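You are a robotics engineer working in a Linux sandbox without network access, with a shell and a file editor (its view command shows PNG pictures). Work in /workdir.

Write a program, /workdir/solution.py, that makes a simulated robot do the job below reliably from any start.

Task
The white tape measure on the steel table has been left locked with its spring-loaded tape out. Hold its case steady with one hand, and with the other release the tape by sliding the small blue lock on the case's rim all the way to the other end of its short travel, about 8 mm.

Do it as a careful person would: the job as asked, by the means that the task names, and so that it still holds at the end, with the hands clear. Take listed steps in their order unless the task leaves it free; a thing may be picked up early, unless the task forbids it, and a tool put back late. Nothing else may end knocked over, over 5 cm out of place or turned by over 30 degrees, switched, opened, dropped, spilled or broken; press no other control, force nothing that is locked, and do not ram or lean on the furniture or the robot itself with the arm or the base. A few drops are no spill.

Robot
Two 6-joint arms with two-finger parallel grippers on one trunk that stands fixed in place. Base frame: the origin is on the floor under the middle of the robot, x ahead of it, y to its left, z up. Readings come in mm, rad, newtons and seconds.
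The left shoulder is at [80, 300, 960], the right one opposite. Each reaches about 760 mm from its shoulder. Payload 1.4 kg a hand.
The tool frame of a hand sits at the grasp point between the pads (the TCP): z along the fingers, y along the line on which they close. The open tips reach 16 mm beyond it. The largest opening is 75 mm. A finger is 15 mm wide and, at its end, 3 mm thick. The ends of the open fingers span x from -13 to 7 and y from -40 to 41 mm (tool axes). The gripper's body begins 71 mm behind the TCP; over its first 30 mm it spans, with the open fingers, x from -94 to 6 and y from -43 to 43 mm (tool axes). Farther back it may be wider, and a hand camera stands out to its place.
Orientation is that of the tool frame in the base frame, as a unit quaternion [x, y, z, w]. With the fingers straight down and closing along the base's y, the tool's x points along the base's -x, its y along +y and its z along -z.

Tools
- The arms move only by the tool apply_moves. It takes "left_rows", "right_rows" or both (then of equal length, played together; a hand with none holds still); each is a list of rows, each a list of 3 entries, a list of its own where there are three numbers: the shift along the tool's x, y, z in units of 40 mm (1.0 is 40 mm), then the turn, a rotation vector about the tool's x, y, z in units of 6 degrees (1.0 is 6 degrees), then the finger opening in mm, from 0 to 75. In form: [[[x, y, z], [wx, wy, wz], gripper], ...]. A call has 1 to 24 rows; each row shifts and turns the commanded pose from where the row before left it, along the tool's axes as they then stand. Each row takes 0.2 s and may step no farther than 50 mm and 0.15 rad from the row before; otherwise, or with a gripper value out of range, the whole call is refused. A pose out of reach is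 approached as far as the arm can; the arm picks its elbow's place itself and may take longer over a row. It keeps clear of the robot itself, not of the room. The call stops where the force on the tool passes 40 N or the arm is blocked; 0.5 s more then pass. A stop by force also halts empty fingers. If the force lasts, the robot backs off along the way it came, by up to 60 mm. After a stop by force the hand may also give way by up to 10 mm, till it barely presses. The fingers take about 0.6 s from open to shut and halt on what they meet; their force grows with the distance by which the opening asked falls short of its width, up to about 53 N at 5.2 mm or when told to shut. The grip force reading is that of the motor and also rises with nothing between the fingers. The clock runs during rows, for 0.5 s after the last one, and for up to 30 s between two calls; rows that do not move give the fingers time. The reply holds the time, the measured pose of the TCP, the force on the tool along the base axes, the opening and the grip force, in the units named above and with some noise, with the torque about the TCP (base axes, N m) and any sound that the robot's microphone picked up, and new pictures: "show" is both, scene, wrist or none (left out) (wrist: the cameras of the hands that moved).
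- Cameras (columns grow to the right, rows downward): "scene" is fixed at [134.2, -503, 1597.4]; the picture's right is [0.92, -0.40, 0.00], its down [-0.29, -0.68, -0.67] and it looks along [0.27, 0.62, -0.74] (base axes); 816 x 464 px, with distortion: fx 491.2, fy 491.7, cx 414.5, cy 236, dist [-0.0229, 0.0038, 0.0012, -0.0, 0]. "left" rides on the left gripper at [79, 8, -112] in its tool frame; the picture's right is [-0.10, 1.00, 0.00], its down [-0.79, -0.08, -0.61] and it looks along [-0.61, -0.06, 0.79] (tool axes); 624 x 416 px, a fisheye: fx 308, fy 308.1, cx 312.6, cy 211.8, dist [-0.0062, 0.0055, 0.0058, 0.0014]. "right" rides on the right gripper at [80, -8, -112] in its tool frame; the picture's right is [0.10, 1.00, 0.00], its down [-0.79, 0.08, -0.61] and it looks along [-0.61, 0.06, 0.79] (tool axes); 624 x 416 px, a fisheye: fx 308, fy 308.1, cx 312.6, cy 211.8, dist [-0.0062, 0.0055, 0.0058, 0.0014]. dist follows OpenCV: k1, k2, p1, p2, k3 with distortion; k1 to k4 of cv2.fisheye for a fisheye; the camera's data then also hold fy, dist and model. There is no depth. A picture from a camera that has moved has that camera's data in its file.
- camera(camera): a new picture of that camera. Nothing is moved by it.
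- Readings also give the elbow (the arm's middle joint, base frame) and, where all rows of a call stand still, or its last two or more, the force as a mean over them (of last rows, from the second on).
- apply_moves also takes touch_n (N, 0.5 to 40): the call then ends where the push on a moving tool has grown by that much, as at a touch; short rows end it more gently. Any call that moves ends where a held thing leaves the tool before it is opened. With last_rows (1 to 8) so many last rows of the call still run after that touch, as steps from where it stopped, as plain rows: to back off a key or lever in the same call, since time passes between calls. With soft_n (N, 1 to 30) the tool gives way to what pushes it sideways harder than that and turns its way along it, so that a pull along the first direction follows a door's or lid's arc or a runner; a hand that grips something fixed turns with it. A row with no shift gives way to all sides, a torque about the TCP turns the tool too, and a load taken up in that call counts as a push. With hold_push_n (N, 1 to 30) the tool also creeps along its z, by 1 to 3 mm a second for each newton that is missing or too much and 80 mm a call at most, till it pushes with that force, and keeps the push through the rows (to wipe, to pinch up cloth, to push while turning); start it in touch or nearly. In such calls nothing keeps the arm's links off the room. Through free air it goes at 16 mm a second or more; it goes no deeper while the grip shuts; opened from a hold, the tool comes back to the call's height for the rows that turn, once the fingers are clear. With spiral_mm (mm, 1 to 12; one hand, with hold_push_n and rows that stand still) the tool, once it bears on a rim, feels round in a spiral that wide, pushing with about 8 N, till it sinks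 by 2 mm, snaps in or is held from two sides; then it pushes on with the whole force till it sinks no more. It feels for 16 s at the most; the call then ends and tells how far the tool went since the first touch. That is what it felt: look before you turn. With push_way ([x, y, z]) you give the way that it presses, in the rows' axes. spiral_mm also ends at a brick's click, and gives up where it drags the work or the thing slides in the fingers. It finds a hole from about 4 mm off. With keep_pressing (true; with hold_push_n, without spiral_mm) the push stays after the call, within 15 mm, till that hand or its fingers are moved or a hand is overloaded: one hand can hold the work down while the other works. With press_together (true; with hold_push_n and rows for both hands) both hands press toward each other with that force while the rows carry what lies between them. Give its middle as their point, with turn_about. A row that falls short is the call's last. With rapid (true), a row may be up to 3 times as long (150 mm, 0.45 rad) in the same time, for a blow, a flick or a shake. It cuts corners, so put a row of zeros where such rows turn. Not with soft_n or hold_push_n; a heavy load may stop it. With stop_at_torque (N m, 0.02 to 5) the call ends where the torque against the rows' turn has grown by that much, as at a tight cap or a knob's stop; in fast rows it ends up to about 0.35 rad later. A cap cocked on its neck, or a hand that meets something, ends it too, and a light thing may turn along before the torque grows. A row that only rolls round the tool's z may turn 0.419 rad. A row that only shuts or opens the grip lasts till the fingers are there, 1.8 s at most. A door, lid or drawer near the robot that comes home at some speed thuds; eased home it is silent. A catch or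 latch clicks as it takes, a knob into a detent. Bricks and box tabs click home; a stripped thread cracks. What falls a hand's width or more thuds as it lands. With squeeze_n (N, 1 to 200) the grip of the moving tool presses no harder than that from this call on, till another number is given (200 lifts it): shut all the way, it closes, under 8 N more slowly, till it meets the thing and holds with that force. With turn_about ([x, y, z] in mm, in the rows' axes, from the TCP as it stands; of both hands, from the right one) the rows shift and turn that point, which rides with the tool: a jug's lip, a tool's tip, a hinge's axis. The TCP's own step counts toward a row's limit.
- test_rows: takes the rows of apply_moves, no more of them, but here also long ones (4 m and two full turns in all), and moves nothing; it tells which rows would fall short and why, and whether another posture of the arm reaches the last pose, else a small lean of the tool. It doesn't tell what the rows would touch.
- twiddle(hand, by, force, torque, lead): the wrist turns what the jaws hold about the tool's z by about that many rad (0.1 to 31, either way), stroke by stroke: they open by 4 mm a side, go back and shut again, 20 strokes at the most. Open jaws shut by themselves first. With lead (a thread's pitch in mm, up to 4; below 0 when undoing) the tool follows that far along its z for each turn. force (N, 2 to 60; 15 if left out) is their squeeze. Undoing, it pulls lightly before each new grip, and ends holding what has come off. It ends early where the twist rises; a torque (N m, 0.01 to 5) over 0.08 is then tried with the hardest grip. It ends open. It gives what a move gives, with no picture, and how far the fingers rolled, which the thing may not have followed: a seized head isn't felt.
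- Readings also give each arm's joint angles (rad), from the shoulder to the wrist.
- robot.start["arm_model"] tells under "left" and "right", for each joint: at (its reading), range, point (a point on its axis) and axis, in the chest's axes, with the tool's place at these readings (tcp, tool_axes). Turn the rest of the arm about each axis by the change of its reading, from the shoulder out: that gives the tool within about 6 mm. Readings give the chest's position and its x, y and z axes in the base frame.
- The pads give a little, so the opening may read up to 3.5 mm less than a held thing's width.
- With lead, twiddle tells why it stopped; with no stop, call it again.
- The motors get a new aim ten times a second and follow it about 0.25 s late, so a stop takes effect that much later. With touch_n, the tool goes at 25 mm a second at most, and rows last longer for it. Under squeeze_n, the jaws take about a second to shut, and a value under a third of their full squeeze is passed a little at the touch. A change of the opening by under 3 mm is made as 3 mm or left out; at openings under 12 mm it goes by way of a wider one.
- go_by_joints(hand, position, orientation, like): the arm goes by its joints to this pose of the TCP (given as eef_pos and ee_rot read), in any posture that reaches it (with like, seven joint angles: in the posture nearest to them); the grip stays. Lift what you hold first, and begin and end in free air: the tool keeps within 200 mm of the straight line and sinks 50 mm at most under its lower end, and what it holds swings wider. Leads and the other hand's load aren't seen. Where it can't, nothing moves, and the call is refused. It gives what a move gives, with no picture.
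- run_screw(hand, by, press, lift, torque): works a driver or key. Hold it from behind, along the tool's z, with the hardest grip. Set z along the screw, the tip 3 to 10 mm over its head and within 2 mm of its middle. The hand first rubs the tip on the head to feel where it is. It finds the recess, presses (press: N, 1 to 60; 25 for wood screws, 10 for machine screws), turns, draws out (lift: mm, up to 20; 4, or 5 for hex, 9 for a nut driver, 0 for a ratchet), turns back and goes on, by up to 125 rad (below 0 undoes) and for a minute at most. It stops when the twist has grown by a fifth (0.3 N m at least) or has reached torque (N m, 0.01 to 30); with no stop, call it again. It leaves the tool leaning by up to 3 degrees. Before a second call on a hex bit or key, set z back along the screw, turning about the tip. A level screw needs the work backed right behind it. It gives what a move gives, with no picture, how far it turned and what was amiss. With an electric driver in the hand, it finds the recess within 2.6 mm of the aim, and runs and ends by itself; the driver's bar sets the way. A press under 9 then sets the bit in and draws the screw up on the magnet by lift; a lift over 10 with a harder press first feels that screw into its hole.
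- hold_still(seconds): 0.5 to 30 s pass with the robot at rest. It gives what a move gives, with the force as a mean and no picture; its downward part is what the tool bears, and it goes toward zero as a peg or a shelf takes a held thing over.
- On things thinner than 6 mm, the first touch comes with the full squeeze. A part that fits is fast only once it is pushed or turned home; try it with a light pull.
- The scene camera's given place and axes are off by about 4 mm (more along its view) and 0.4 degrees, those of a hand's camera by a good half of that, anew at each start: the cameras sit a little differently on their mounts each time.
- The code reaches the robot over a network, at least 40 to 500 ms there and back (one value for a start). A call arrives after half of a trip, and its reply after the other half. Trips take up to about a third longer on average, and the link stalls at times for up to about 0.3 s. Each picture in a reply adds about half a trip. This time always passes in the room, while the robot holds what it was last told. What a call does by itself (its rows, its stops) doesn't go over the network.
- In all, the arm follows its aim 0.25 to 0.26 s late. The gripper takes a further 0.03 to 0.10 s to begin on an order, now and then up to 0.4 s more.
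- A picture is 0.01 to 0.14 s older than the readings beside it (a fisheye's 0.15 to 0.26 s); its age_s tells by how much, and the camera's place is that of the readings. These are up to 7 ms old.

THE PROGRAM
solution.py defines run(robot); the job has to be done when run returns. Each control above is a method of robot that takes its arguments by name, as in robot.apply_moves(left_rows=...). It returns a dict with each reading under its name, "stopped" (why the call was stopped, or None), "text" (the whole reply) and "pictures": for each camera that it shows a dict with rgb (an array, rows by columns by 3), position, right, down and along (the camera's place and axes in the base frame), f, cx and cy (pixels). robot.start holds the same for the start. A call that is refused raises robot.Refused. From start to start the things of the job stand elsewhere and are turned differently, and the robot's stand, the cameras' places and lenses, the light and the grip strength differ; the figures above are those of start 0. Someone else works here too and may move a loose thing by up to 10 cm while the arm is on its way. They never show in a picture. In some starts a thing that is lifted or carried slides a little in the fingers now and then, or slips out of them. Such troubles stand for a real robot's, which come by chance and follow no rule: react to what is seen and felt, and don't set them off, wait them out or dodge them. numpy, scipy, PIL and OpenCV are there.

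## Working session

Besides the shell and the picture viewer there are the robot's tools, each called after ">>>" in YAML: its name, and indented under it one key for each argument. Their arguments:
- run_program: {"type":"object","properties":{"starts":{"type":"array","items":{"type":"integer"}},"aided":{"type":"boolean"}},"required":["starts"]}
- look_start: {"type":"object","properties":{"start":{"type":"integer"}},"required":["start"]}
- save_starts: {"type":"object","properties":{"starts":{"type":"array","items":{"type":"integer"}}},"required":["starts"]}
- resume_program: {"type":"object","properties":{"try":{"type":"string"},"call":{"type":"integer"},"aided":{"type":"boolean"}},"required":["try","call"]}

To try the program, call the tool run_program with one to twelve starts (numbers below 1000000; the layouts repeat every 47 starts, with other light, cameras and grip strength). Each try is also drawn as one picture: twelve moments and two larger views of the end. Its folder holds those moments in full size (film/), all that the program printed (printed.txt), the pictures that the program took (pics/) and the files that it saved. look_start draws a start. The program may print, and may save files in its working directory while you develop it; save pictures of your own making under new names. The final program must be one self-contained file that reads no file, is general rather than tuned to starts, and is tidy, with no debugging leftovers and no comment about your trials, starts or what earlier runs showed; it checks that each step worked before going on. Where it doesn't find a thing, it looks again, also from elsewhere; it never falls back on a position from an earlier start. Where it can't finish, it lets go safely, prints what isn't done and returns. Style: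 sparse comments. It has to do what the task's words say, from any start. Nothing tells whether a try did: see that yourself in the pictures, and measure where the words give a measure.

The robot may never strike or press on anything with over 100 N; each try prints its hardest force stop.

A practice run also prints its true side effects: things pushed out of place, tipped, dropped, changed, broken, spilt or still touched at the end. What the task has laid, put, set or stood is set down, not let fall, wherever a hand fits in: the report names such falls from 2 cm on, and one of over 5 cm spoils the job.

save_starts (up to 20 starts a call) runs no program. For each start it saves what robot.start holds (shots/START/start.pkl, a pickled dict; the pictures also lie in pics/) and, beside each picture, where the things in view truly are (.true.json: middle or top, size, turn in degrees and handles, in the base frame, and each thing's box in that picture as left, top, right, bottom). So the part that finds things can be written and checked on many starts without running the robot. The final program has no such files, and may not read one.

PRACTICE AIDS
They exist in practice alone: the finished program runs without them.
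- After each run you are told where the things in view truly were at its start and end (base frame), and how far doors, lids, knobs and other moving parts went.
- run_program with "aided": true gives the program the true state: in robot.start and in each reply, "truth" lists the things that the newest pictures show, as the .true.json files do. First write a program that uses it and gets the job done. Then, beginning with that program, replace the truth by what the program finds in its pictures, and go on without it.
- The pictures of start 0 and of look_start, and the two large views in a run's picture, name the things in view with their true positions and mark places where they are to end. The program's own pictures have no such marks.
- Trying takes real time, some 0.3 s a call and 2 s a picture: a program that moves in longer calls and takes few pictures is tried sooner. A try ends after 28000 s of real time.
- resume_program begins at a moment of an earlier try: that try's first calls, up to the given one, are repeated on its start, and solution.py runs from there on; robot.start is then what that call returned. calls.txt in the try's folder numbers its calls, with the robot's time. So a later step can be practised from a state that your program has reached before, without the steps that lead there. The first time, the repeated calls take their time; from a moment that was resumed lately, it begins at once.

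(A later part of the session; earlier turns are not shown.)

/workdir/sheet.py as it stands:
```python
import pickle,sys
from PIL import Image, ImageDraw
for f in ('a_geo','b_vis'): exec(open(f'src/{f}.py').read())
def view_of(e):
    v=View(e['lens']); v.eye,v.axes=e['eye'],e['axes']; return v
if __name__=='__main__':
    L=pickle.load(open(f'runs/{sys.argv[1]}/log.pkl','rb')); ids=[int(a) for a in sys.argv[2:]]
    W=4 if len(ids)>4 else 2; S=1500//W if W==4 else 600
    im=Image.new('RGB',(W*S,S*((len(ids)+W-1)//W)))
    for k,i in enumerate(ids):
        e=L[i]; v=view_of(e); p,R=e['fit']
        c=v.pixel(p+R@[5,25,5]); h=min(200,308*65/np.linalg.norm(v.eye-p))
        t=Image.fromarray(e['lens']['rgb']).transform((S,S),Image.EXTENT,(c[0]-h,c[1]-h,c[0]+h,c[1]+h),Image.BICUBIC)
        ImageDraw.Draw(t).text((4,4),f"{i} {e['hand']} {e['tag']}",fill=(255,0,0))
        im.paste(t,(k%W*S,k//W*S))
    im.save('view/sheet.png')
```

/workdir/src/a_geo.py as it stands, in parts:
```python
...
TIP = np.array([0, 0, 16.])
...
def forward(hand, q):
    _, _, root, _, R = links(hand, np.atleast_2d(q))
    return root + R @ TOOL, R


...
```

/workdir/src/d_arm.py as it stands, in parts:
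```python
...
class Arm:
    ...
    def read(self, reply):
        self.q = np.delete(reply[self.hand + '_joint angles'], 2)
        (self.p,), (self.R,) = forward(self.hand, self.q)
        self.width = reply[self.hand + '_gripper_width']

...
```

>>> run_program:
  starts: [28,0,3,29]
  aided: true

```text
start 28: the program ran to its end; ended at 188 s after 157 calls; force stops 0; side effects: none; picture: runs/017_start28/film.png
truly, at the start (base frame, mm): second tape measure middle [513.0, 52.0, 885.0], turned -54.0 degrees; second tape lock slider middle [555.0, 65.0, 885.0], slid to 8.0 (shut 0.0, open 8.0); second tape hook middle [551.0, -59.0, 885.0], slid to 90.5 (shut 0.0, open 275.0); second first tape length middle [493.0, 24.0, 885.0], slid to -0.0 (shut 0.0, open 55.0); second fourth tape length middle [514.0, -5.0, 885.0], slid to 35.5 (shut 0.0, open 220.0)
truly, at the end (base frame, mm): second tape measure middle [513.0, 52.0, 885.0], turned -54.0 degrees; second tape lock slider middle [550.0, 72.0, 885.0], slid to 0.0 (shut 0.0, open 8.0); second tape hook middle [498.0, 14.0, 885.0], slid to -0.0 (shut 0.0, open 275.0)
truly, parts that move: second tape lock slider slides from 0 (shut) to 8 (open) mm: 8 at the start, -0 to 8 on the way, 0 at the end; second tape hook slides from 0 (shut) to 275 (open) mm: 90.5 at the start, -0 to 90.5 on the way, -0 at the end; second first tape length slides from 0 (shut) to 55 (open) mm: -0 at the start, -0 to -0 on the way, -0 at the end; second fourth tape length slides from 0 (shut) to 220 (open) mm: 35.5 at the start, -0 to 35.5 on the way, -0 at the end
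 off=[-0.   0.1  0.1] shift=[ 1.5  3.2 -0.4] lag=6.4 width=28.9
21 109s l slide ok 103 42 case [515.7  52.3 890.3] -52.3 tilt [2.5 1.5] tip [15.8 45.8 -4.8] F [ 3. -1. -1.] L None | [513.0, 52.0] -55.0 lock 6.3
       force=3.0 gone=1.7 left=None off=[-1.7  0.1  0.1] shift=[ 1.7  3.5 -0.7] lag=9.4 width=28.9
22 113s l slide ok 105 41 case [515.4  52.3 889.7] -52.3 tilt [2.6 1.4] tip [15.6 45.7 -4.8] F [ 7.  2. -0.] L None | [513.0, 52.0] -55.0 lock 6.1
       force=3.0 gone=1.8 left=None off=[-1.8  0.   0.1] shift=[ 1.4  3.4 -1.3] lag=10.7 width=28.9
23 116s l slide ok 112 42 case [515.8  52.2 889.6] -52.2 tilt [2.5 1.3] tip [12.  45.6 -4.7] F [ 2. -2. -0.] L None | [513.0, 52.0] -55.0 lock 2.6
       force=4.0 gone=5.4 left=None off=[-5.4  0.1  0.1] shift=[ 1.8  3.4 -1.4] lag=12.3 width=28.9
24 120s l slide ok 112 41 case [515.6  52.2 889.6] -52.2 tilt [2.5 1.3] tip [ 9.3 45.6 -4.7] F [9. 4. 0.] L None | [513.0, 52.0] -54.0 lock -0.0
       force=4.0 gone=8.1 left=None off=[-8.1  0.1  0.2] shift=[ 1.6  3.4 -1.3] lag=12.7 width=28.9
25 123s l slide ok 108 40 case [515.7  52.1 890.2] -52.1 tilt [2.5 1.3] tip [ 9.4 45.6 -4.7] F [9. 5. 1.] L None | [513.0, 52.0] -54.0 lock -0.0
       force=4.0 gone=8.0 left=None off=[-8.   0.   0.2] shift=[ 1.6  3.3 -0.8] lag=15.6 width=28.9
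26 127s l slide ok 111 40 case [515.8  53.1 889.7] -52.1 tilt [2.5 1.3] tip [ 9.3 45.7 -4.7] F [9. 4. 0.] L None | [513.0, 52.0] -54.0 lock -0.0
       force=5.0 gone=8.1 left=None off=[-8.1  0.   0.1] shift=[ 1.8  4.2 -1.3] lag=19.2 width=28.9
27 131s l slide ok 116 41 case [514.5  53.3 889.2] -51.7 tilt [2.7 1.2] tip [ 9.3 45.7 -4.7] F [ 3. -3.  0.] L None | [513.0, 52.0] -54.0 lock -0.0
       force=6.0 gone=8.1 left=None off=[-8.1  0.   0.1] shift=[ 0.5  4.5 -1.7] lag=23.3 width=28.9
28 142s l withdraw ok 97 43 case [515.5  51.9 890.3] -51.6 tilt [2.5 1.6] tip [-1.5 55.1 18.6] F [4. 2. 0.] L 0.75 | [513.0, 52.0] -54.0 lock 0.0
       left=0.75
29 180s l check ok 119 60 case [512.8  52.7 885.5] -51.5 tilt [0.5 1.1] tip [-5.7 25.2 87. ] F [-5. -1. -1.] L 0.0 | [513.0, 52.0] -54.0 lock 0.0
The lock is at the other end and the tape is released.
mount left [([-0.3, -1.3, 0.1], 0.76), ([-0.2, -1.4, 0.2], 0.92), ([-0.3, -1.4, 0.4], 0.97), ([-0.3, -1.4, 0.2], 0.99), ([-0.2, -1.4, 0.2], 0.96), ([-0.1, -1.4, -0.2], 0.99), ([-0.1, -1.4, -0.2], 0.85)]
mount right [([-0.1, 3.8, -1.4], 0.93), ([-0.1, 3.9, -1.7], 0.89), ([-0.1, 3.8, -1.4], 1.0), ([-0.1, 3.8, -1.4], 1.0), ([-0.0, 3.8, -1.7], 0.94)]

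start 0: the program ran to its end; ended at 201 s after 142 calls; force stops 0; side effects: none; picture: runs/017_start0/film.png
truly, at the start (base frame, mm): second tape measure middle [493.0, 166.0, 885.0], turned 120.0 degrees; second tape lock slider middle [450.0, 157.0, 885.0], slid to 8.0 (shut 0.0, open 8.0); second tape hook middle [467.0, 281.0, 885.0], slid to 90.5 (shut 0.0, open 275.0); second fourth tape length middle [498.0, 222.0, 885.0], slid to 35.5 (shut 0.0, open 220.0)
truly, at the end (base frame, mm): second tape measure middle [497.0, 166.0, 885.0], turned 122.0 degrees; second tape lock slider middle [459.0, 149.0, 885.0], slid to 0.1 (shut 0.0, open 8.0)
truly, parts that move: second tape lock slider slides from 0 (shut) to 8 (open) mm: 8 at the start, -0 to 8 on the way, 0.1 at the end; second tape hook slides from 0 (shut) to 275 (open) mm: 90.5 at the start, -0 to 90.5 on the way, -0 at the end; second fourth tape length slides from 0 (shut) to 220 (open) mm: 35.5 at the start, -0 to 35.5 on the way, -0 at the end
t [-2.2 -1.6] tip [14.3 42.6  6.2] F [1. 4. 0.] L 8.0 | [493.0, 166.0] 120.0 lock 7.8
       force=3.0 gone=0.2 left=8.0 off=[-0.2 -0.  -0. ] shift=[ 0.2 -1.6 -0.8] lag=26.8 width=23.2
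20 120s r slide ok 60 21 case [493.5 171.7 898.4] 120.6 tilt [-2.3 -1.6] tip [13.8 42.6  6.2] F [ 6. -4. -0.] L 7.5 | [493.0, 166.0] 120.0 lock 7.5
       force=4.0 gone=0.7 left=7.5 off=[-0.7 -0.   0. ] shift=[ 1.  -2.4  0. ] lag=32.9 width=23.2
21 125s r slide ok 60 21 case [493.6 171.  897.7] 119.9 tilt [-2.2 -1.3] tip [10.2 42.5  6.1] F [ 4.  2. -0.] L 4.0 | [493.0, 166.0] 120.0 lock 4.3
       force=5.0 gone=4.4 left=4.0 off=[-4.4 -0.2 -0.1] shift=[ 1.1 -3.1 -0.7] lag=38.2 width=23.0
22 129s r slide ok 49 19 case [496.8 171.9 895.9] 120.4 tilt [-2.3 -1.8] tip [ 7.4 46.4  7.3] F [4. 3. 1.] L 1.5 | [493.0, 166.0] 120.0 lock -0.0
       force=5.0 gone=6.8 left=1.5 off=[-6.8  3.7  1.2] shift=[ 4.3 -2.2 -2.5] lag=38.0 width=23.0
23 134s r slide ok 55 20 case [493.4 170.  897.3] 119.5 tilt [-1.5 -1.2] tip [ 5.3 41.8  5.5] F [ 7. -3.  1.] L -1.0 | [493.0, 166.0] 120.0 lock -0.0
       force=5.0 gone=9.2 left=-1.0 off=[-9.2 -0.8 -0.8] shift=[ 0.9 -4.1 -1.1] lag=41.0 width=23.0
24 138s r slide ok 52 17 case [496.  170.5 897.1] 118.8 tilt [-1.3 -1.7] tip [ 5.8 45.   6.1] F [ 7. -3. -1.] L 0.0 | [493.0, 166.0] 120.0 lock -0.0
       force=5.0 gone=8.8 left=0.0 off=[-8.8  2.3 -0.2] shift=[ 3.5 -3.6 -1.3] lag=41.7 width=23.0
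  stopped: stopped in row 2 (right hand): the held thing left the tool; the commanded pose is now the measured one
  > stopped in row 2 (right hand): the held thing left the tool; the commanded pose is now the measured one
Setback: the right arm was held up: stopped in row 2 (right hand): the held thing left the tool; the commanded pose is now the measured one.
25 154s r withdraw ok 98 39 case [494.1 176.1 899.7] 123.8 tilt [-1.9 -1.7] tip [-25.   66.7  27.2] F [ 2. -5.  0.] L 0.25 | [497.0, 166.0] 122.0 lock 0.1
       left=0.25
26 194s l check ok 140 59 case [505.3 154.8 906.9] 120.1 tilt [-4.7  1.2] tip [ 32.6  70.6 141. ] F [-2. -3.  3.] L -0.25 | [497.0, 166.0] 122.0 lock 0.1
The lock is at the other end and the tape is released.
mount left [([-0.4, 1.9, -1.5], 0.76), ([-0.4, 1.9, -1.5], 0.9), ([-0.5, 1.9, -1.4], 1.0), ([-0.5, 1.9, -1.4], 0.99), ([-0.4, 1.9, -1.5], 1.0), ([-0.4, 1.9, -1.5], 0.97)]
mount right [([1.9, 1.2, 2.1], 0.93), ([2.0, 1.2, 2.1], 0.88), ([1.9, 1.2, 2.4], 1.0), ([1.9, 1.2, 2.4], 0.99), ([1.9, 1.2, 2.4], 0.96), ([2.0, 1.2, 2.2], 0.86)]

start 3: the program ran to its end; ended at 189 s after 175 calls; force stops 0; side effects: none; picture: runs/017_start3/film.png
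truly, at the start (base frame, mm): second tape measure middle [508.0, 75.0, 885.0], turned -142.0 degrees; second tape lock slider middle [523.0, 33.0, 885.0], slid to 8.0 (shut 0.0, open 8.0); second first tape length middle [479.0, 94.0, 885.0], slid to -0.0 (shut 0.0, open 55.0); second fourth tape length middle [451.0, 72.0, 885.0], slid to 35.5 (shut 0.0, open 220.0); second tape hook middle [398.0, 32.0, 885.0], slid to 90.5 (shut 0.0, open 275.0)
truly, at the end (base frame, mm): second tape measure middle [510.0, 76.0, 885.0], turned -140.0 degrees; second tape lock slider middle [533.0, 41.0, 885.0], slid to 0.0 (shut 0.0, open 8.0); second tape hook middle [471.0, 88.0, 885.0], slid to -0.0 (shut 0.0, open 275.0)
truly, parts that move: second tape lock slider slides from 0 (shut) to 8 (open) mm: 8 at the start, -0 to 8 on the way, 0 at the end; second first tape length slides from 0 (shut) to 55 (open) mm: -0 at the start, -0 to -0 on the way, -0 at the end; second fourth tape length slides from 0 (shut) to 220 (open) mm: 35.5 at the start, -0 to 35.5 on the way, -0 at the end; second tape hook slides from 0 (shut) to 275 (open) mm: 90.5 at the start, -0 to 90.5 on the way, -0 at the end
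] shift=[1.8 0.6 1.5] lag=45.4 width=28.9
23 112s r slide ok 135 55 case [510.7  75.1 887.5] -142.1 tilt [ 2.4 -1.2] tip [10.2 45.9 -4.4] F [10. -0. -0.] L None | [508.0, 75.0] -142.0 lock 7.1
       force=8.0 gone=0.8 left=None off=[-0.8 -0.   0.1] shift=[2.2 0.7 1.5] lag=51.5 width=28.9
24 115s r slide ok 133 54 case [510.8  75.1 888. ] -142.1 tilt [ 2.4 -1.3] tip [ 8.4 45.9 -4.4] F [10. -0. -2.] L None | [508.0, 75.0] -142.0 lock 5.4
       force=9.0 gone=2.5 left=None off=[-2.5 -0.1  0. ] shift=[2.4 0.7 2. ] lag=56.7 width=28.9
25 118s r slide ok 132 56 case [511.2  74.8 887.4] -142.1 tilt [ 2.5 -1.3] tip [ 6.1 45.9 -4.4] F [13. -2. -2.] L None | [508.0, 75.0] -142.0 lock 3.1
       force=9.0 gone=4.7 left=None off=[-4.7 -0.  -0. ] shift=[2.7 0.4 1.5] lag=56.9 width=28.9
26 121s r slide ok 132 55 case [510.5  75.  887. ] -142.1 tilt [ 2.6 -1.2] tip [ 2.9 45.9 -4.4] F [14. -1. -2.] L None | [508.0, 75.0] -142.0 lock -0.0
       force=9.0 gone=7.9 left=None off=[-7.9 -0.  -0.1] shift=[2.1 0.7 1.1] lag=56.5 width=28.9
27 125s r slide ok 132 56 case [511.1  75.4 888.2] -141.8 tilt [ 2.5 -1.4] tip [ 2.8 46.  -4.5] F [17. -2. -2.] L None | [508.0, 75.0] -141.0 lock -0.0
       force=9.0 gone=8.1 left=None off=[-8.1  0.  -0.1] shift=[2.6 1.  2.2] lag=56.4 width=28.9
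28 128s r slide ok 126 54 case [511.1  75.4 888.1] -141.6 tilt [ 2.6 -1.4] tip [ 2.8 46.1 -4.7] F [10. -1. -0.] L None | [508.0, 75.0] -141.0 lock -0.0
       force=10.0 gone=8.1 left=None off=[-8.1  0.  -0.2] shift=[2.6 1.  2.1] lag=63.9 width=28.9
29 131s r slide ok 131 54 case [511.8  76.  888. ] -140.8 tilt [ 2.5 -1.4] tip [ 2.9 46.1 -4.7] F [18. -2. -1.] L None | [509.0, 76.0] -140.0 lock -0.0
       force=11.0 gone=8.0 left=None off=[-8.  -0.1 -0.3] shift=[3.4 1.6 2. ] lag=68.9 width=28.9
30 144s r withdraw ok 128 52 case [512.5  73.3 887.1] -140.2 tilt [ 2.6 -1. ] tip [14.9 51.8 13.6] F [-6.  0.  0.] L None | [510.0, 76.0] -140.0 lock 0.0
       left=None
31 181s r check ok 154 56 case [506.7  74.  882.5] -139.6 tilt [ 2.9 -0.6] tip [49.8 69.9 77.9] F [ 6. -1. -2.] L 0.25 | [510.0, 76.0] -140.0 lock 0.0
The lock is at the other end and the tape is released.
mount left [([1.1, 0.7, -0.2], 0.69), ([1.1, 0.7, -0.1], 1.0), ([1.1, 0.7, -0.2], 0.93), ([1.1, 0.7, -0.1], 0.97), ([1.1, 0.7, -0.2], 1.0)]
mount right [([3.6, -1.2, -2.5], 0.96), ([3.7, -1.1, -3.0], 0.93), ([3.5, -1.2, -2.5], 0.88), ([3.5, -1.2, -2.4], 1.0), ([3.5, -1.2, -2.4], 1.0), ([3.8, -1.2, -3.2], 0.9), ([3.7, -1.3, -2.9], 0.97)]

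start 29: the program ran to its end; ended at 174 s after 124 calls; force stops 0; side effects: none; picture: runs/017_start29/film.png
truly, at the start (base frame, mm): second tape measure middle [541.0, 99.0, 885.0], turned -98.0 degrees; second tape lock slider middle [581.0, 79.0, 885.0], slid to 8.0 (shut 0.0, open 8.0); second first tape length middle [507.0, 92.0, 885.0], slid to -0.0 (shut 0.0, open 55.0); second fourth tape length middle [503.0, 57.0, 885.0], slid to 35.5 (shut 0.0, open 220.0); second tape hook middle [492.0, -8.0, 885.0], slid to 90.5 (shut 0.0, open 275.0)
truly, at the end (base frame, mm): second tape measure middle [539.0, 100.0, 885.0], turned -99.0 degrees; second tape lock slider middle [578.0, 79.0, 885.0], slid to 7.8 (shut 0.0, open 8.0); second fourth tape length middle [500.0, 60.0, 885.0], slid to 34.6 (shut 0.0, open 220.0); second tape hook middle [487.0, -5.0, 885.0], slid to 89.6 (shut 0.0, open 275.0)
truly, parts that move: second tape lock slider slides from 0 (shut) to 8 (open) mm: 8 at the start, 7.8 to 8 on the way, 7.8 at the end; second first tape length slides from 0 (shut) to 55 (open) mm: -0 at the start, -0 to -0 on the way, -0 at the end; second fourth tape length slides from 0 (shut) to 220 (open) mm: 35.5 at the start, 34.6 to 35.5 on the way, 34.6 at the end; second tape hook slides from 0 (shut) to 275 (open) mm: 90.5 at the start, 89.6 to 90.5 on the way, 89.6 at the end; second third tape length slides from 0 (shut) to 165 (open) mm: -0 at the start, -0 to -0 on the way, -0 at the end
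. -1.] L None | [541.0, 99.0] -98.0 lock 8.0
11 78s r pinch ok 115 48 case [535.5 101.7 896. ] -96.9 tilt [-2.3 -1.9] tip [19.7 53.2 31.8] F [0. 1. 1.] L None | [541.0, 99.0] -98.0 lock 8.0
       miss=[-0.9  4.1 20.1]
12 81s r pinch ok 117 43 case [534.9 100.7 895.9] -96.9 tilt [-2.2 -1.9] tip [20.  48.5  7.8] F [-1.  2.  0.] L None | [541.0, 99.0] -98.0 lock 8.0
13 86s r pinch ok 120 45 case [534.8 100.1 895.6] -97.0 tilt [-2.2 -1.9] tip [20.4 48.6  8.7] F [ 2. -5.  1.] L None | [541.0, 99.0] -98.0 lock 8.0
14 90s r pinch ok 114 42 case [534.6 101.3 896.3] -96.7 tilt [-2.3 -1.9] tip [22.1 49.2 13.5] F [ 4. -9. -0.] L None | [541.0, 99.0] -98.0 lock 8.0
       miss=[1.5 0.1 1.9]
15 94s r pinch ok 123 48 case [535.1 101.8 895.3] -96.6 tilt [-2.2 -2. ] tip [ 2.3 54.3 10.8] F [ 1. -2.  2.] L None | [541.0, 99.0] -98.0 lock 8.0
16 98s r pinch ok 118 45 case [535.3 101.5 895.1] -96.6 tilt [-2. -2.] tip [ 2.  54.5  2.6] F [-1.  4.  2.] L None | [541.0, 99.0] -98.0 lock 8.0
17 102s r pinch ok 115 42 case [535.4 101.6 895.7] -96.5 tilt [-2.1 -2.1] tip [ 2.7 54.4 -2.2] F [-0.  4.  1.] L None | [541.0, 99.0] -98.0 lock 7.9
18 106s r pinch ok 113 44 case [534.3 101.4 895.4] -96.6 tilt [-2. -2.] tip [ 2.6 54.4 -1.7] F [ 4. -8.  0.] L None | [541.0, 99.0] -98.0 lock 7.9
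       miss=[ 0.4  3.8 -1.7]
19 109s r pinch ok 121 44 case [533.8 101.9 895.9] -96.5 tilt [-2.  -2.1] tip [ 3.  54.1 -1.6] F [-4. 10. -1.] L None | [541.0, 99.0] -98.0 lock 7.9
       miss=[ 0.8  6.4 -1.6]
20 114s r pinch ok 118 43 case [532.  102.4 896.9] -98.0 tilt [-2.1 -2.3] tip [ 5.8 55.3 -3.7] F [ 4. -6. -2.] L None | [539.0, 100.0] -99.0 lock 7.8
       miss=[ 3.6  7.6 -3.7] width=0.0 expected=25.6
Setback: the lock isn't between the fingers.
21 125s r withdraw ok 113 43 case [535.3  98.3 896.5] -98.7 tilt [-2.3 -1.9] tip [18.7 47.8  5.9] F [-5.  7. -1.] L None | [539.0, 100.0] -99.0 lock 7.8
       left=None
22 165s l check ok 132 59 case [542.2  82.5 900.2] -101.8 tilt [-4.1  2.1] tip [-1.8  1.9 72.8] F [-2. -5. -1.] L 9.0 | [539.0, 100.0] -99.0 lock 7.8
Setback: the lock is 9 mm short of its stop.
Not done: the lock isn't known to be at the other end.
mount left [([1.9, -1.5, -3.9], 0.85), ([1.9, -1.5, -3.8], 1.0), ([1.9, -1.6, -3.8], 0.92), ([2.0, -1.6, -3.9], 0.99), ([1.9, -1.5, -3.8], 1.0), ([1.9, -1.5, -3.8], 0.86)]
mount right [([3.8, -0.5, -1.2], 0.99), ([3.8, -0.5, -1.3], 0.82), ([3.7, -0.6, -1.0], 0.97), ([3.8, -0.6, -1.3], 0.96), ([3.8, -0.5, -0.9], 0.9), ([3.8, -0.5, -1.4], 0.83)]
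```

```bash
cd /workdir && sed -n 1,24p runs/017_start29/printed.txt | cut -c1-330 | sed 's/| \[.*//' ; echo; grep -E -A1 "pinch|    slide" runs/017_start0/printed.txt | cut -c1-330 | sed 's/| \[.*//'; python3 sheet.py 017_start29 14 15 16 17 18 19 20 21
```

```text
0 23s r choose ok 130 59 case [536.9 101.7 896.5] -96.8 tilt [-2.5 -1.9] tip [ 4.9 61.4 59.5] F [0. 1. 1.] L None 
1 34s l choose ok 120 60 case [545.   89.1 899.9] -100.7 tilt [-4.8  2.9] tip [-4.2 -3.  78.7] F [-0. -4. -1.] L 7.75 
    hold left {'room': 37.12, 'cost': 0.32, 'p': [-9.05, -8.98, 37.06], 'q': [0.17, 0.71, 1.23, 0.86, 1.08, 1.33], 'foot': [-6.0, 3.0, 16.0], 'press': 18.88, 'point': [-8.0, -6.0, 20.0], 'opening': 0.0} z [ 0.43  0.23 -0.87] x [ 0.88 -0.34  0.35]
    slide right {'cost': 2.87, 'p': [15.63, 45.8, 8.46], 'q': [0.42, 1.19, 0.69, 0.41, 0.84, 0.92], 'width': 25.58, 'opening': 35.58, 'overlap': 4.11, 'over_table': -1.29} z [-0.84  0.12 -0.53] x [-0.1  -0.99 -0.06]
      
2 40s l hold ok 117 60 case [545.3  91.9 903.1] -100.6 tilt [-5.6  2.9] tip [ 2.1  1.8 86.1] F [-1.  6.  1.] L None 
3 44s l hold ok 107 52 case [541.4  91.4 899.5] -100.7 tilt [-5.6  2.7] tip [-2.   0.3 51.5] F [-1.  5.  3.] L None 
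4 48s l hold ok 103 43 case [539.3  91.8 899.4] -100.5 tilt [-5.8  1.9] tip [-2.9 -2.6 31. ] F [-0.  1.  1.] L None 
5 53s l hold ok 97 33 case [539.8  94.6 898.4] -99.9 tilt [-5.8  1.5] tip [ 0.  -6.4 21.1] F [ 0. -1.  3.] L None 
       press=4.0 miss=[ 2.1 -1.1 -2. ] lag=17.8
6 57s l hold ok 96 33 case [539.8  96.8 895.3] -99.7 tilt [-5.5  0.8] tip [ 0.  -6.4 20.9] F [-0.  5. 10.] L None 
       press=10.0 miss=[ 2.1 -1.1 -2.3] lag=49.8
7 61s l hold ok 94 34 case [539.1  97.9 891.6] -99.5 tilt [-5.   0.6] tip [ 0.  -6.3 20.6] F [ 0.  3. 17.] L None 
       press=18.0 miss=[ 2.1 -1.  -2.5] lag=93.5
8 63s l hold ok 93 34 case [538.6  97.9 891. ] -99.6 tilt [-4.9  0.5] tip [-0.  -6.4 20.8] F [ 1.  3. 17.] L None 
       press=17.9 miss=[ 2.1 -1.1 -2.3] lag=96.3
9 69s r pinch ok 109 49 case [537.4 102.7 895.7] -96.9 tilt [-2.6 -1.9] tip [-1.5 54.2 73.7] F [ 5. -9.  0.] L None 
    slide right {'cost': 2.84, 'p': [15.63, 45.8, 8.46], 'q': [0.42, 1.19, 0.69, 0.41, 0.84, 0.93], 'width': 25.58, 'opening': 35.58, 'overlap': 4.11, 'over_table': -1.29} z [-0.84  0.12 -0.53] x [-0.1  -0.99 -0.06]
       room=36.3
10 73s r pinch ok 110 48 case [538.  102.6 896. ] -97.0 tilt [-2.5 -2. ] tip [-1.  52.8 72.9] F [ 4. -8. -1.] L None 
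11 78s r pinch ok 115 48 case [535.5 101.7 896. ] -96.9 tilt [-2.3 -1.9] tip [19.7 53.2 31.8] F [0. 1. 1.] L None 
       miss=[-0.9  4.1 20.1]
12 81s r pinch ok 117 43 case [534.9 100.7 895.9] -96.9 tilt [-2.2 -1.9] tip [20.  48.5  7.8] F [-1.  2.  0.] L None 
13 86s r pinch ok 120 45 case [534.8 100.1 895.6] -97.0 tilt [-2.2 -1.9] tip [20.4 48.6  8.7] F [ 2. -5.  1.] L None 

    slide right {'cost': 0.55, 'p': [12.92, 53.88, 12.26], 'q': [0.91, 0.83, 1.06, 0.52, 1.75, 0.33], 'width': 25.14, 'opening': 35.14, 'overlap': 6.1, 'over_table': 5.0} z [ 0.07 -0.64 -0.77] x [ 0.06  0.77 -0.64]
      
--
9 76s r pinch ok 129 52 case [491.7 177.3 899.3] 120.6 tilt [-2.  -1.4] tip [15.  38.3 72.3] F [-3.  6. -1.] L 8.0 
    slide right {'cost': 0.54, 'p': [12.92, 53.88, 12.26], 'q': [0.91, 0.84, 1.05, 0.53, 1.75, 0.34], 'width': 25.14, 'opening': 35.14, 'overlap': 6.1, 'over_table': 5.0} z [ 0.07 -0.64 -0.77] x [ 0.06  0.77 -0.64]
       room=8.4
10 80s r pinch ok 132 56 case [491.8 177.3 899.1] 120.5 tilt [-1.8 -1.4] tip [15.  38.  76.5] F [-3.  7. -3.] L 8.0 
11 85s r pinch ok 112 47 case [492.  174.6 898.1] 120.6 tilt [-1.8 -1.4] tip [17.5 59.1 39.8] F [-1.  4.  1.] L 8.0 
12 90s r pinch ok 112 43 case [492.7 174.9 899.2] 120.7 tilt [-2.  -1.6] tip [14.1 60.4 37.7] F [-1.  3.  1.] L 8.0 
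       miss=[ 1.6 -1.3 20.8]
13 94s r pinch ok 88 33 case [491.8 174.5 897.8] 120.7 tilt [-2.3 -1.6] tip [12.1 61.2 17.1] F [-2.  4.  1.] L 8.0 
       miss=[-0.5 -0.5  0.3]
14 98s r pinch ok 59 22 case [490.6 173.8 897.5] 120.1 tilt [-1.9 -1.6] tip [13.  46.3 -2.2] F [-1.  3.  0.] L 7.5 
       miss=[-1.  -0.3 -2.2]
15 101s r pinch ok 72 26 case [492.  174.  897.7] 121.4 tilt [-2.2 -1.6] tip [15.  42.4  6.4] F [-2.  8. -2.] L 8.5 
       miss=[ 1.  -1.3  6.4]
16 106s r pinch ok 61 20 case [492.5 174.1 898.4] 120.8 tilt [-2.3 -1.7] tip [14.5 42.6  6.2] F [-1.  4. -0.] L 8.5 
       miss=[ 0.5 -1.   6.2] width=23.2 expected=25.1
```

View /workdir/view/sheet.png

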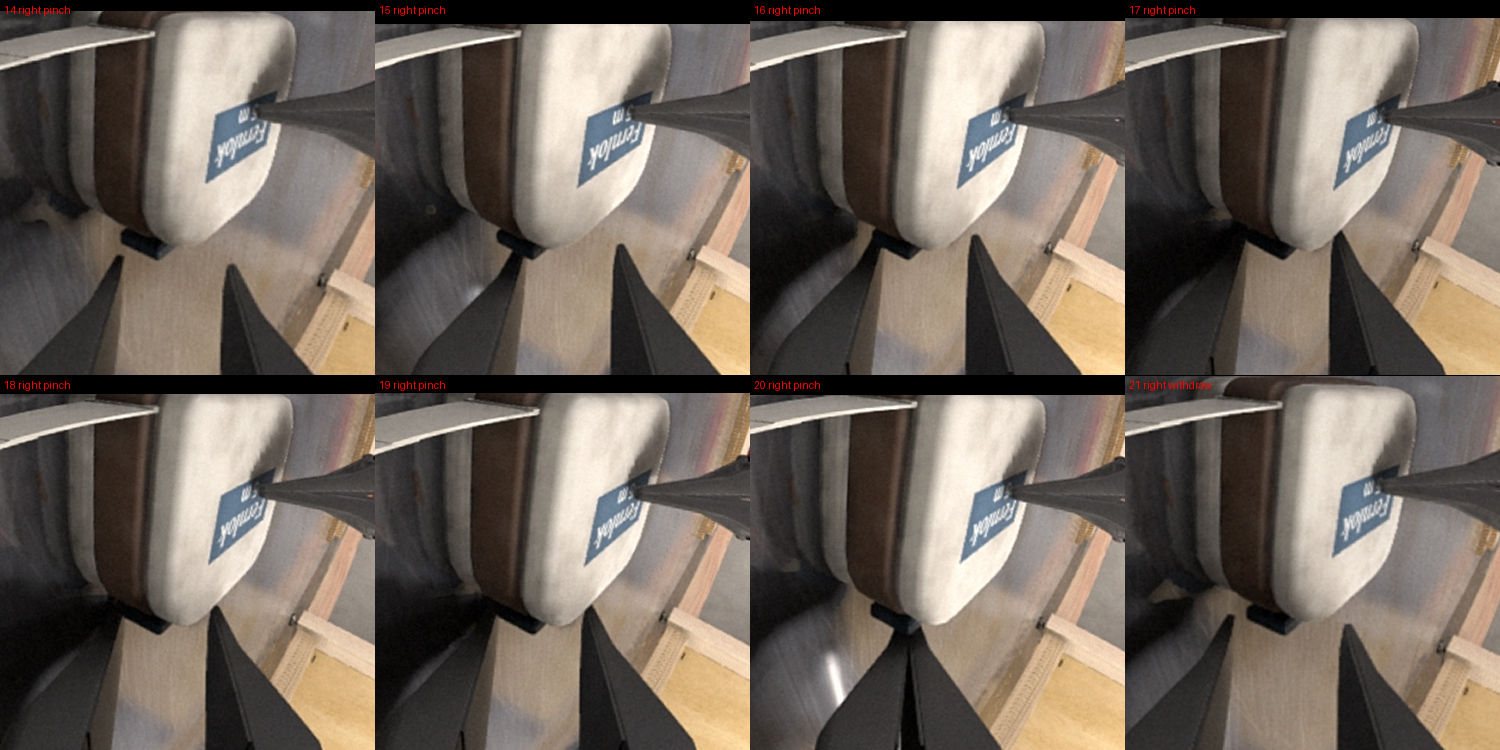

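```bash
cd /workdir && cat > t14.py <<'E'
import pickle,sys,numpy as np
np.set_printoptions(suppress=True,linewidth=220,formatter={'float':lambda x:'%4.0f'%x})
exec(open('src/a_geo.py').read())
for d in sys.argv[1:]:
    print(d,' wanted step | lag after | miss (mrad) | tip miss from readings')
    for h,q0,c0,goal,cmd,res,sag in pickle.load(open('runs/'+d+'/moves.pkl','rb')):
        c=lambda v:np.clip(v*1e3,-99,99)[:5]
        tip=lambda q:(lambda p,R:p[0]+R[0]@TIP)(*forward(h,q))
        print(h[0],c(goal-q0),c(cmd-res),c(res-goal),(tip(res)-tip(goal)).round(1).tolist(),'q3 %.2f'%goal[2])
E
python3 t14.py 017_start29 017_start0 017_start3 017_start28
```

```text
017_start29  wanted step | lag after | miss (mrad) | tip miss from readings
l [  -5   68   11  -10   -1] [   1   11    4   -1    4] [   2    1    4    7    1] [-2.4, -0.2, -2.4] q3 1.24
l [   2   26   31  -28    3] [   4   17   -6    8    7] [  -2   -6   11   -7   -3] [-0.8, 0.8, 0.2] q3 1.28
l [   7   11    9   -1   20] [  -4   16    3   -7    4] [   2   -0   -7   13    2] [-1.3, -0.3, 1.0] q3 1.29
r [ -29   16   87  -10  -26] [   5   13    4    1   -6] [  -2   -1    4    5    1] [-0.3, -1.5, -1.6] q3 0.77
r [   2   25   17   -9   -2] [   4   11   -2    2  -10] [   1    2    7    0    4] [-0.9, -0.2, -4.0] q3 0.79
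r [  -2   -8    6   -6   -5] [   4    7   -6    8   -5] [  -1    4    5   -6   -4] [-0.5, -0.2, -3.2] q3 0.81
r [  -0   -7    3    1    4] [   4   11    2   -4   -6] [   0   -3   -7   11    0] [-0.3, -0.1, 2.6] q3 0.81
r [  29   99  -99   21   18] [   7   27   -7   19   -8] [  -3  -17    8  -21    1] [3.8, -0.4, 9.9] q3 0.67
r [   3   26  -21   25   -3] [   9   22   -8   27  -11] [  -3   -2    2  -19    3] [3.8, -0.6, 2.4] q3 0.66
r [   2    5   -7   23   -5] [  11   10    8   22  -17] [  -2   11  -16   -4    7] [3.9, -0.6, -1.3] q3 0.65
r [   2   -8    8    8   -9] [  12   19  -20   47  -24] [  -2   -6   22  -26    9] [2.6, -1.2, -2.0] q3 0.64
017_start0  wanted step | lag after | miss (mrad) | tip miss from readings
l [   2   99  -18    1   -3] [  -1    7    4   -3    5] [  -2    5    4   -3   -0] [0.0, 0.7, -3.0] q3 1.01
l [  -6   20   38  -19   -2] [  -3   11    1   -6    5] [   1   -2    4    2    0] [-1.6, -0.3, -0.1] q3 1.05
l [  -1   18   13  -11   -1] [  -3   21   -7    3    6] [   1  -11    8   -8   -1] [0.4, -0.8, 2.8] q3 1.07
r [  11   -3   99   -4    7] [  -5   14    3   -1   10] [   2   -2    5   -5   -5] [-1.7, 1.2, -0.3] q3 1.14
r [  -6   -8   16   -8    1] [  -7   12    3   -1    6] [   2    1    1   -1    3] [-0.6, 0.5, -0.8] q3 1.16
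r [  -3   36    2   -5   -3] [  -7   12    1   -2    4] [   1    1    3    0    3] [-0.3, -0.7, -1.4] q3 1.17
r [  -7   73  -58  -23   -5] [  -6    8    5   -9    5] [  -1    5   -4    7   -1] [-0.5, -0.8, -2.2] q3 1.11
017_start3  wanted step | lag after | miss (mrad) | tip miss from readings
l [   1   89  -17   17  -11] [   4   14   -2    6    4] [  -1   -2   10    0    1] [-2.1, 0.8, -2.3] q3 1.23
l [  -2   39    7  -14   -3] [   3   13    2    6    5] [   1    0   -2    0   -1] [0.4, -0.6, 0.6] q3 1.25
l [  -0   19    6   -1    5] [   2   15    1   10    9] [   0   -2    1   -4   -5] [0.3, -0.8, 1.3] q3 1.25
r [ -20   30   32   28  -13] [   2   12    1    6   -4] [   1   -0    7    0   -1] [-1.8, -0.3, -2.3] q3 1.30
r [   2   46  -17    9    9] [   4   14   -1   10   -5] [  -2   -2    3   -4    0] [0.7, -0.7, 0.3] q3 1.29
r [  14   65  -38  -28    9] [   4   13    1   12  -12] [   0    1   -1   -3    8] [1.5, -0.7, -0.5] q3 1.25
017_start28  wanted step | lag after | miss (mrad) | tip miss from readings
r [   3   81   -6    3    0] [  -0   16   -7    8    9] [  -3   -4   15   -2   -4] [-1.9, -2.0, -2.6] q3 1.10
r [  -3   30   -2   -8    1] [  -3   14   -5    4    3] [   2    1    3    3    5] [-1.2, 0.1, -2.4] q3 1.11
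r [  -2   16    9   -6   -6] [  -3   12    1    1    9] [   0    2   -5    4   -5] [-0.4, 0.8, 0.7] q3 1.12
l [ -29   74  -29   66  -21] [   5   15    7   -0  -12] [  -2   -3    1    6    7] [-0.4, 2.3, 0.0] q3 0.94
l [   3   51  -20    6    6] [   3   11    4   -1  -10] [   2    3    3    2   -1] [-1.6, -0.7, -2.4] q3 0.92
l [  -1   -8    5  -12    5] [   6    9    2   -5   -9] [  -3    3    2    5   -1] [-1.2, 1.7, -2.6] q3 0.92
l [  24   36    0  -56   12] [   3   20  -14   19  -14] [   3  -10   17  -24    5] [1.8, -1.5, 1.1] q3 0.93
l [  -2   11  -18   26   -9] [   3   10   -4    6   -9] [   0    7   -3   -0   -5] [-0.4, -0.8, -2.5] q3 0.93
l [  -1   -6   -0    4   10] [   4   -2   16  -12   -8] [  -1   13  -21   17   -1] [0.1, 0.6, -1.6] q3 0.92
l [   2  -17   24  -22    1] [   4    8   -4    3  -10] [  -0   -6    9   -7    2] [-0.1, 0.3, 0.6] q3 0.93
```

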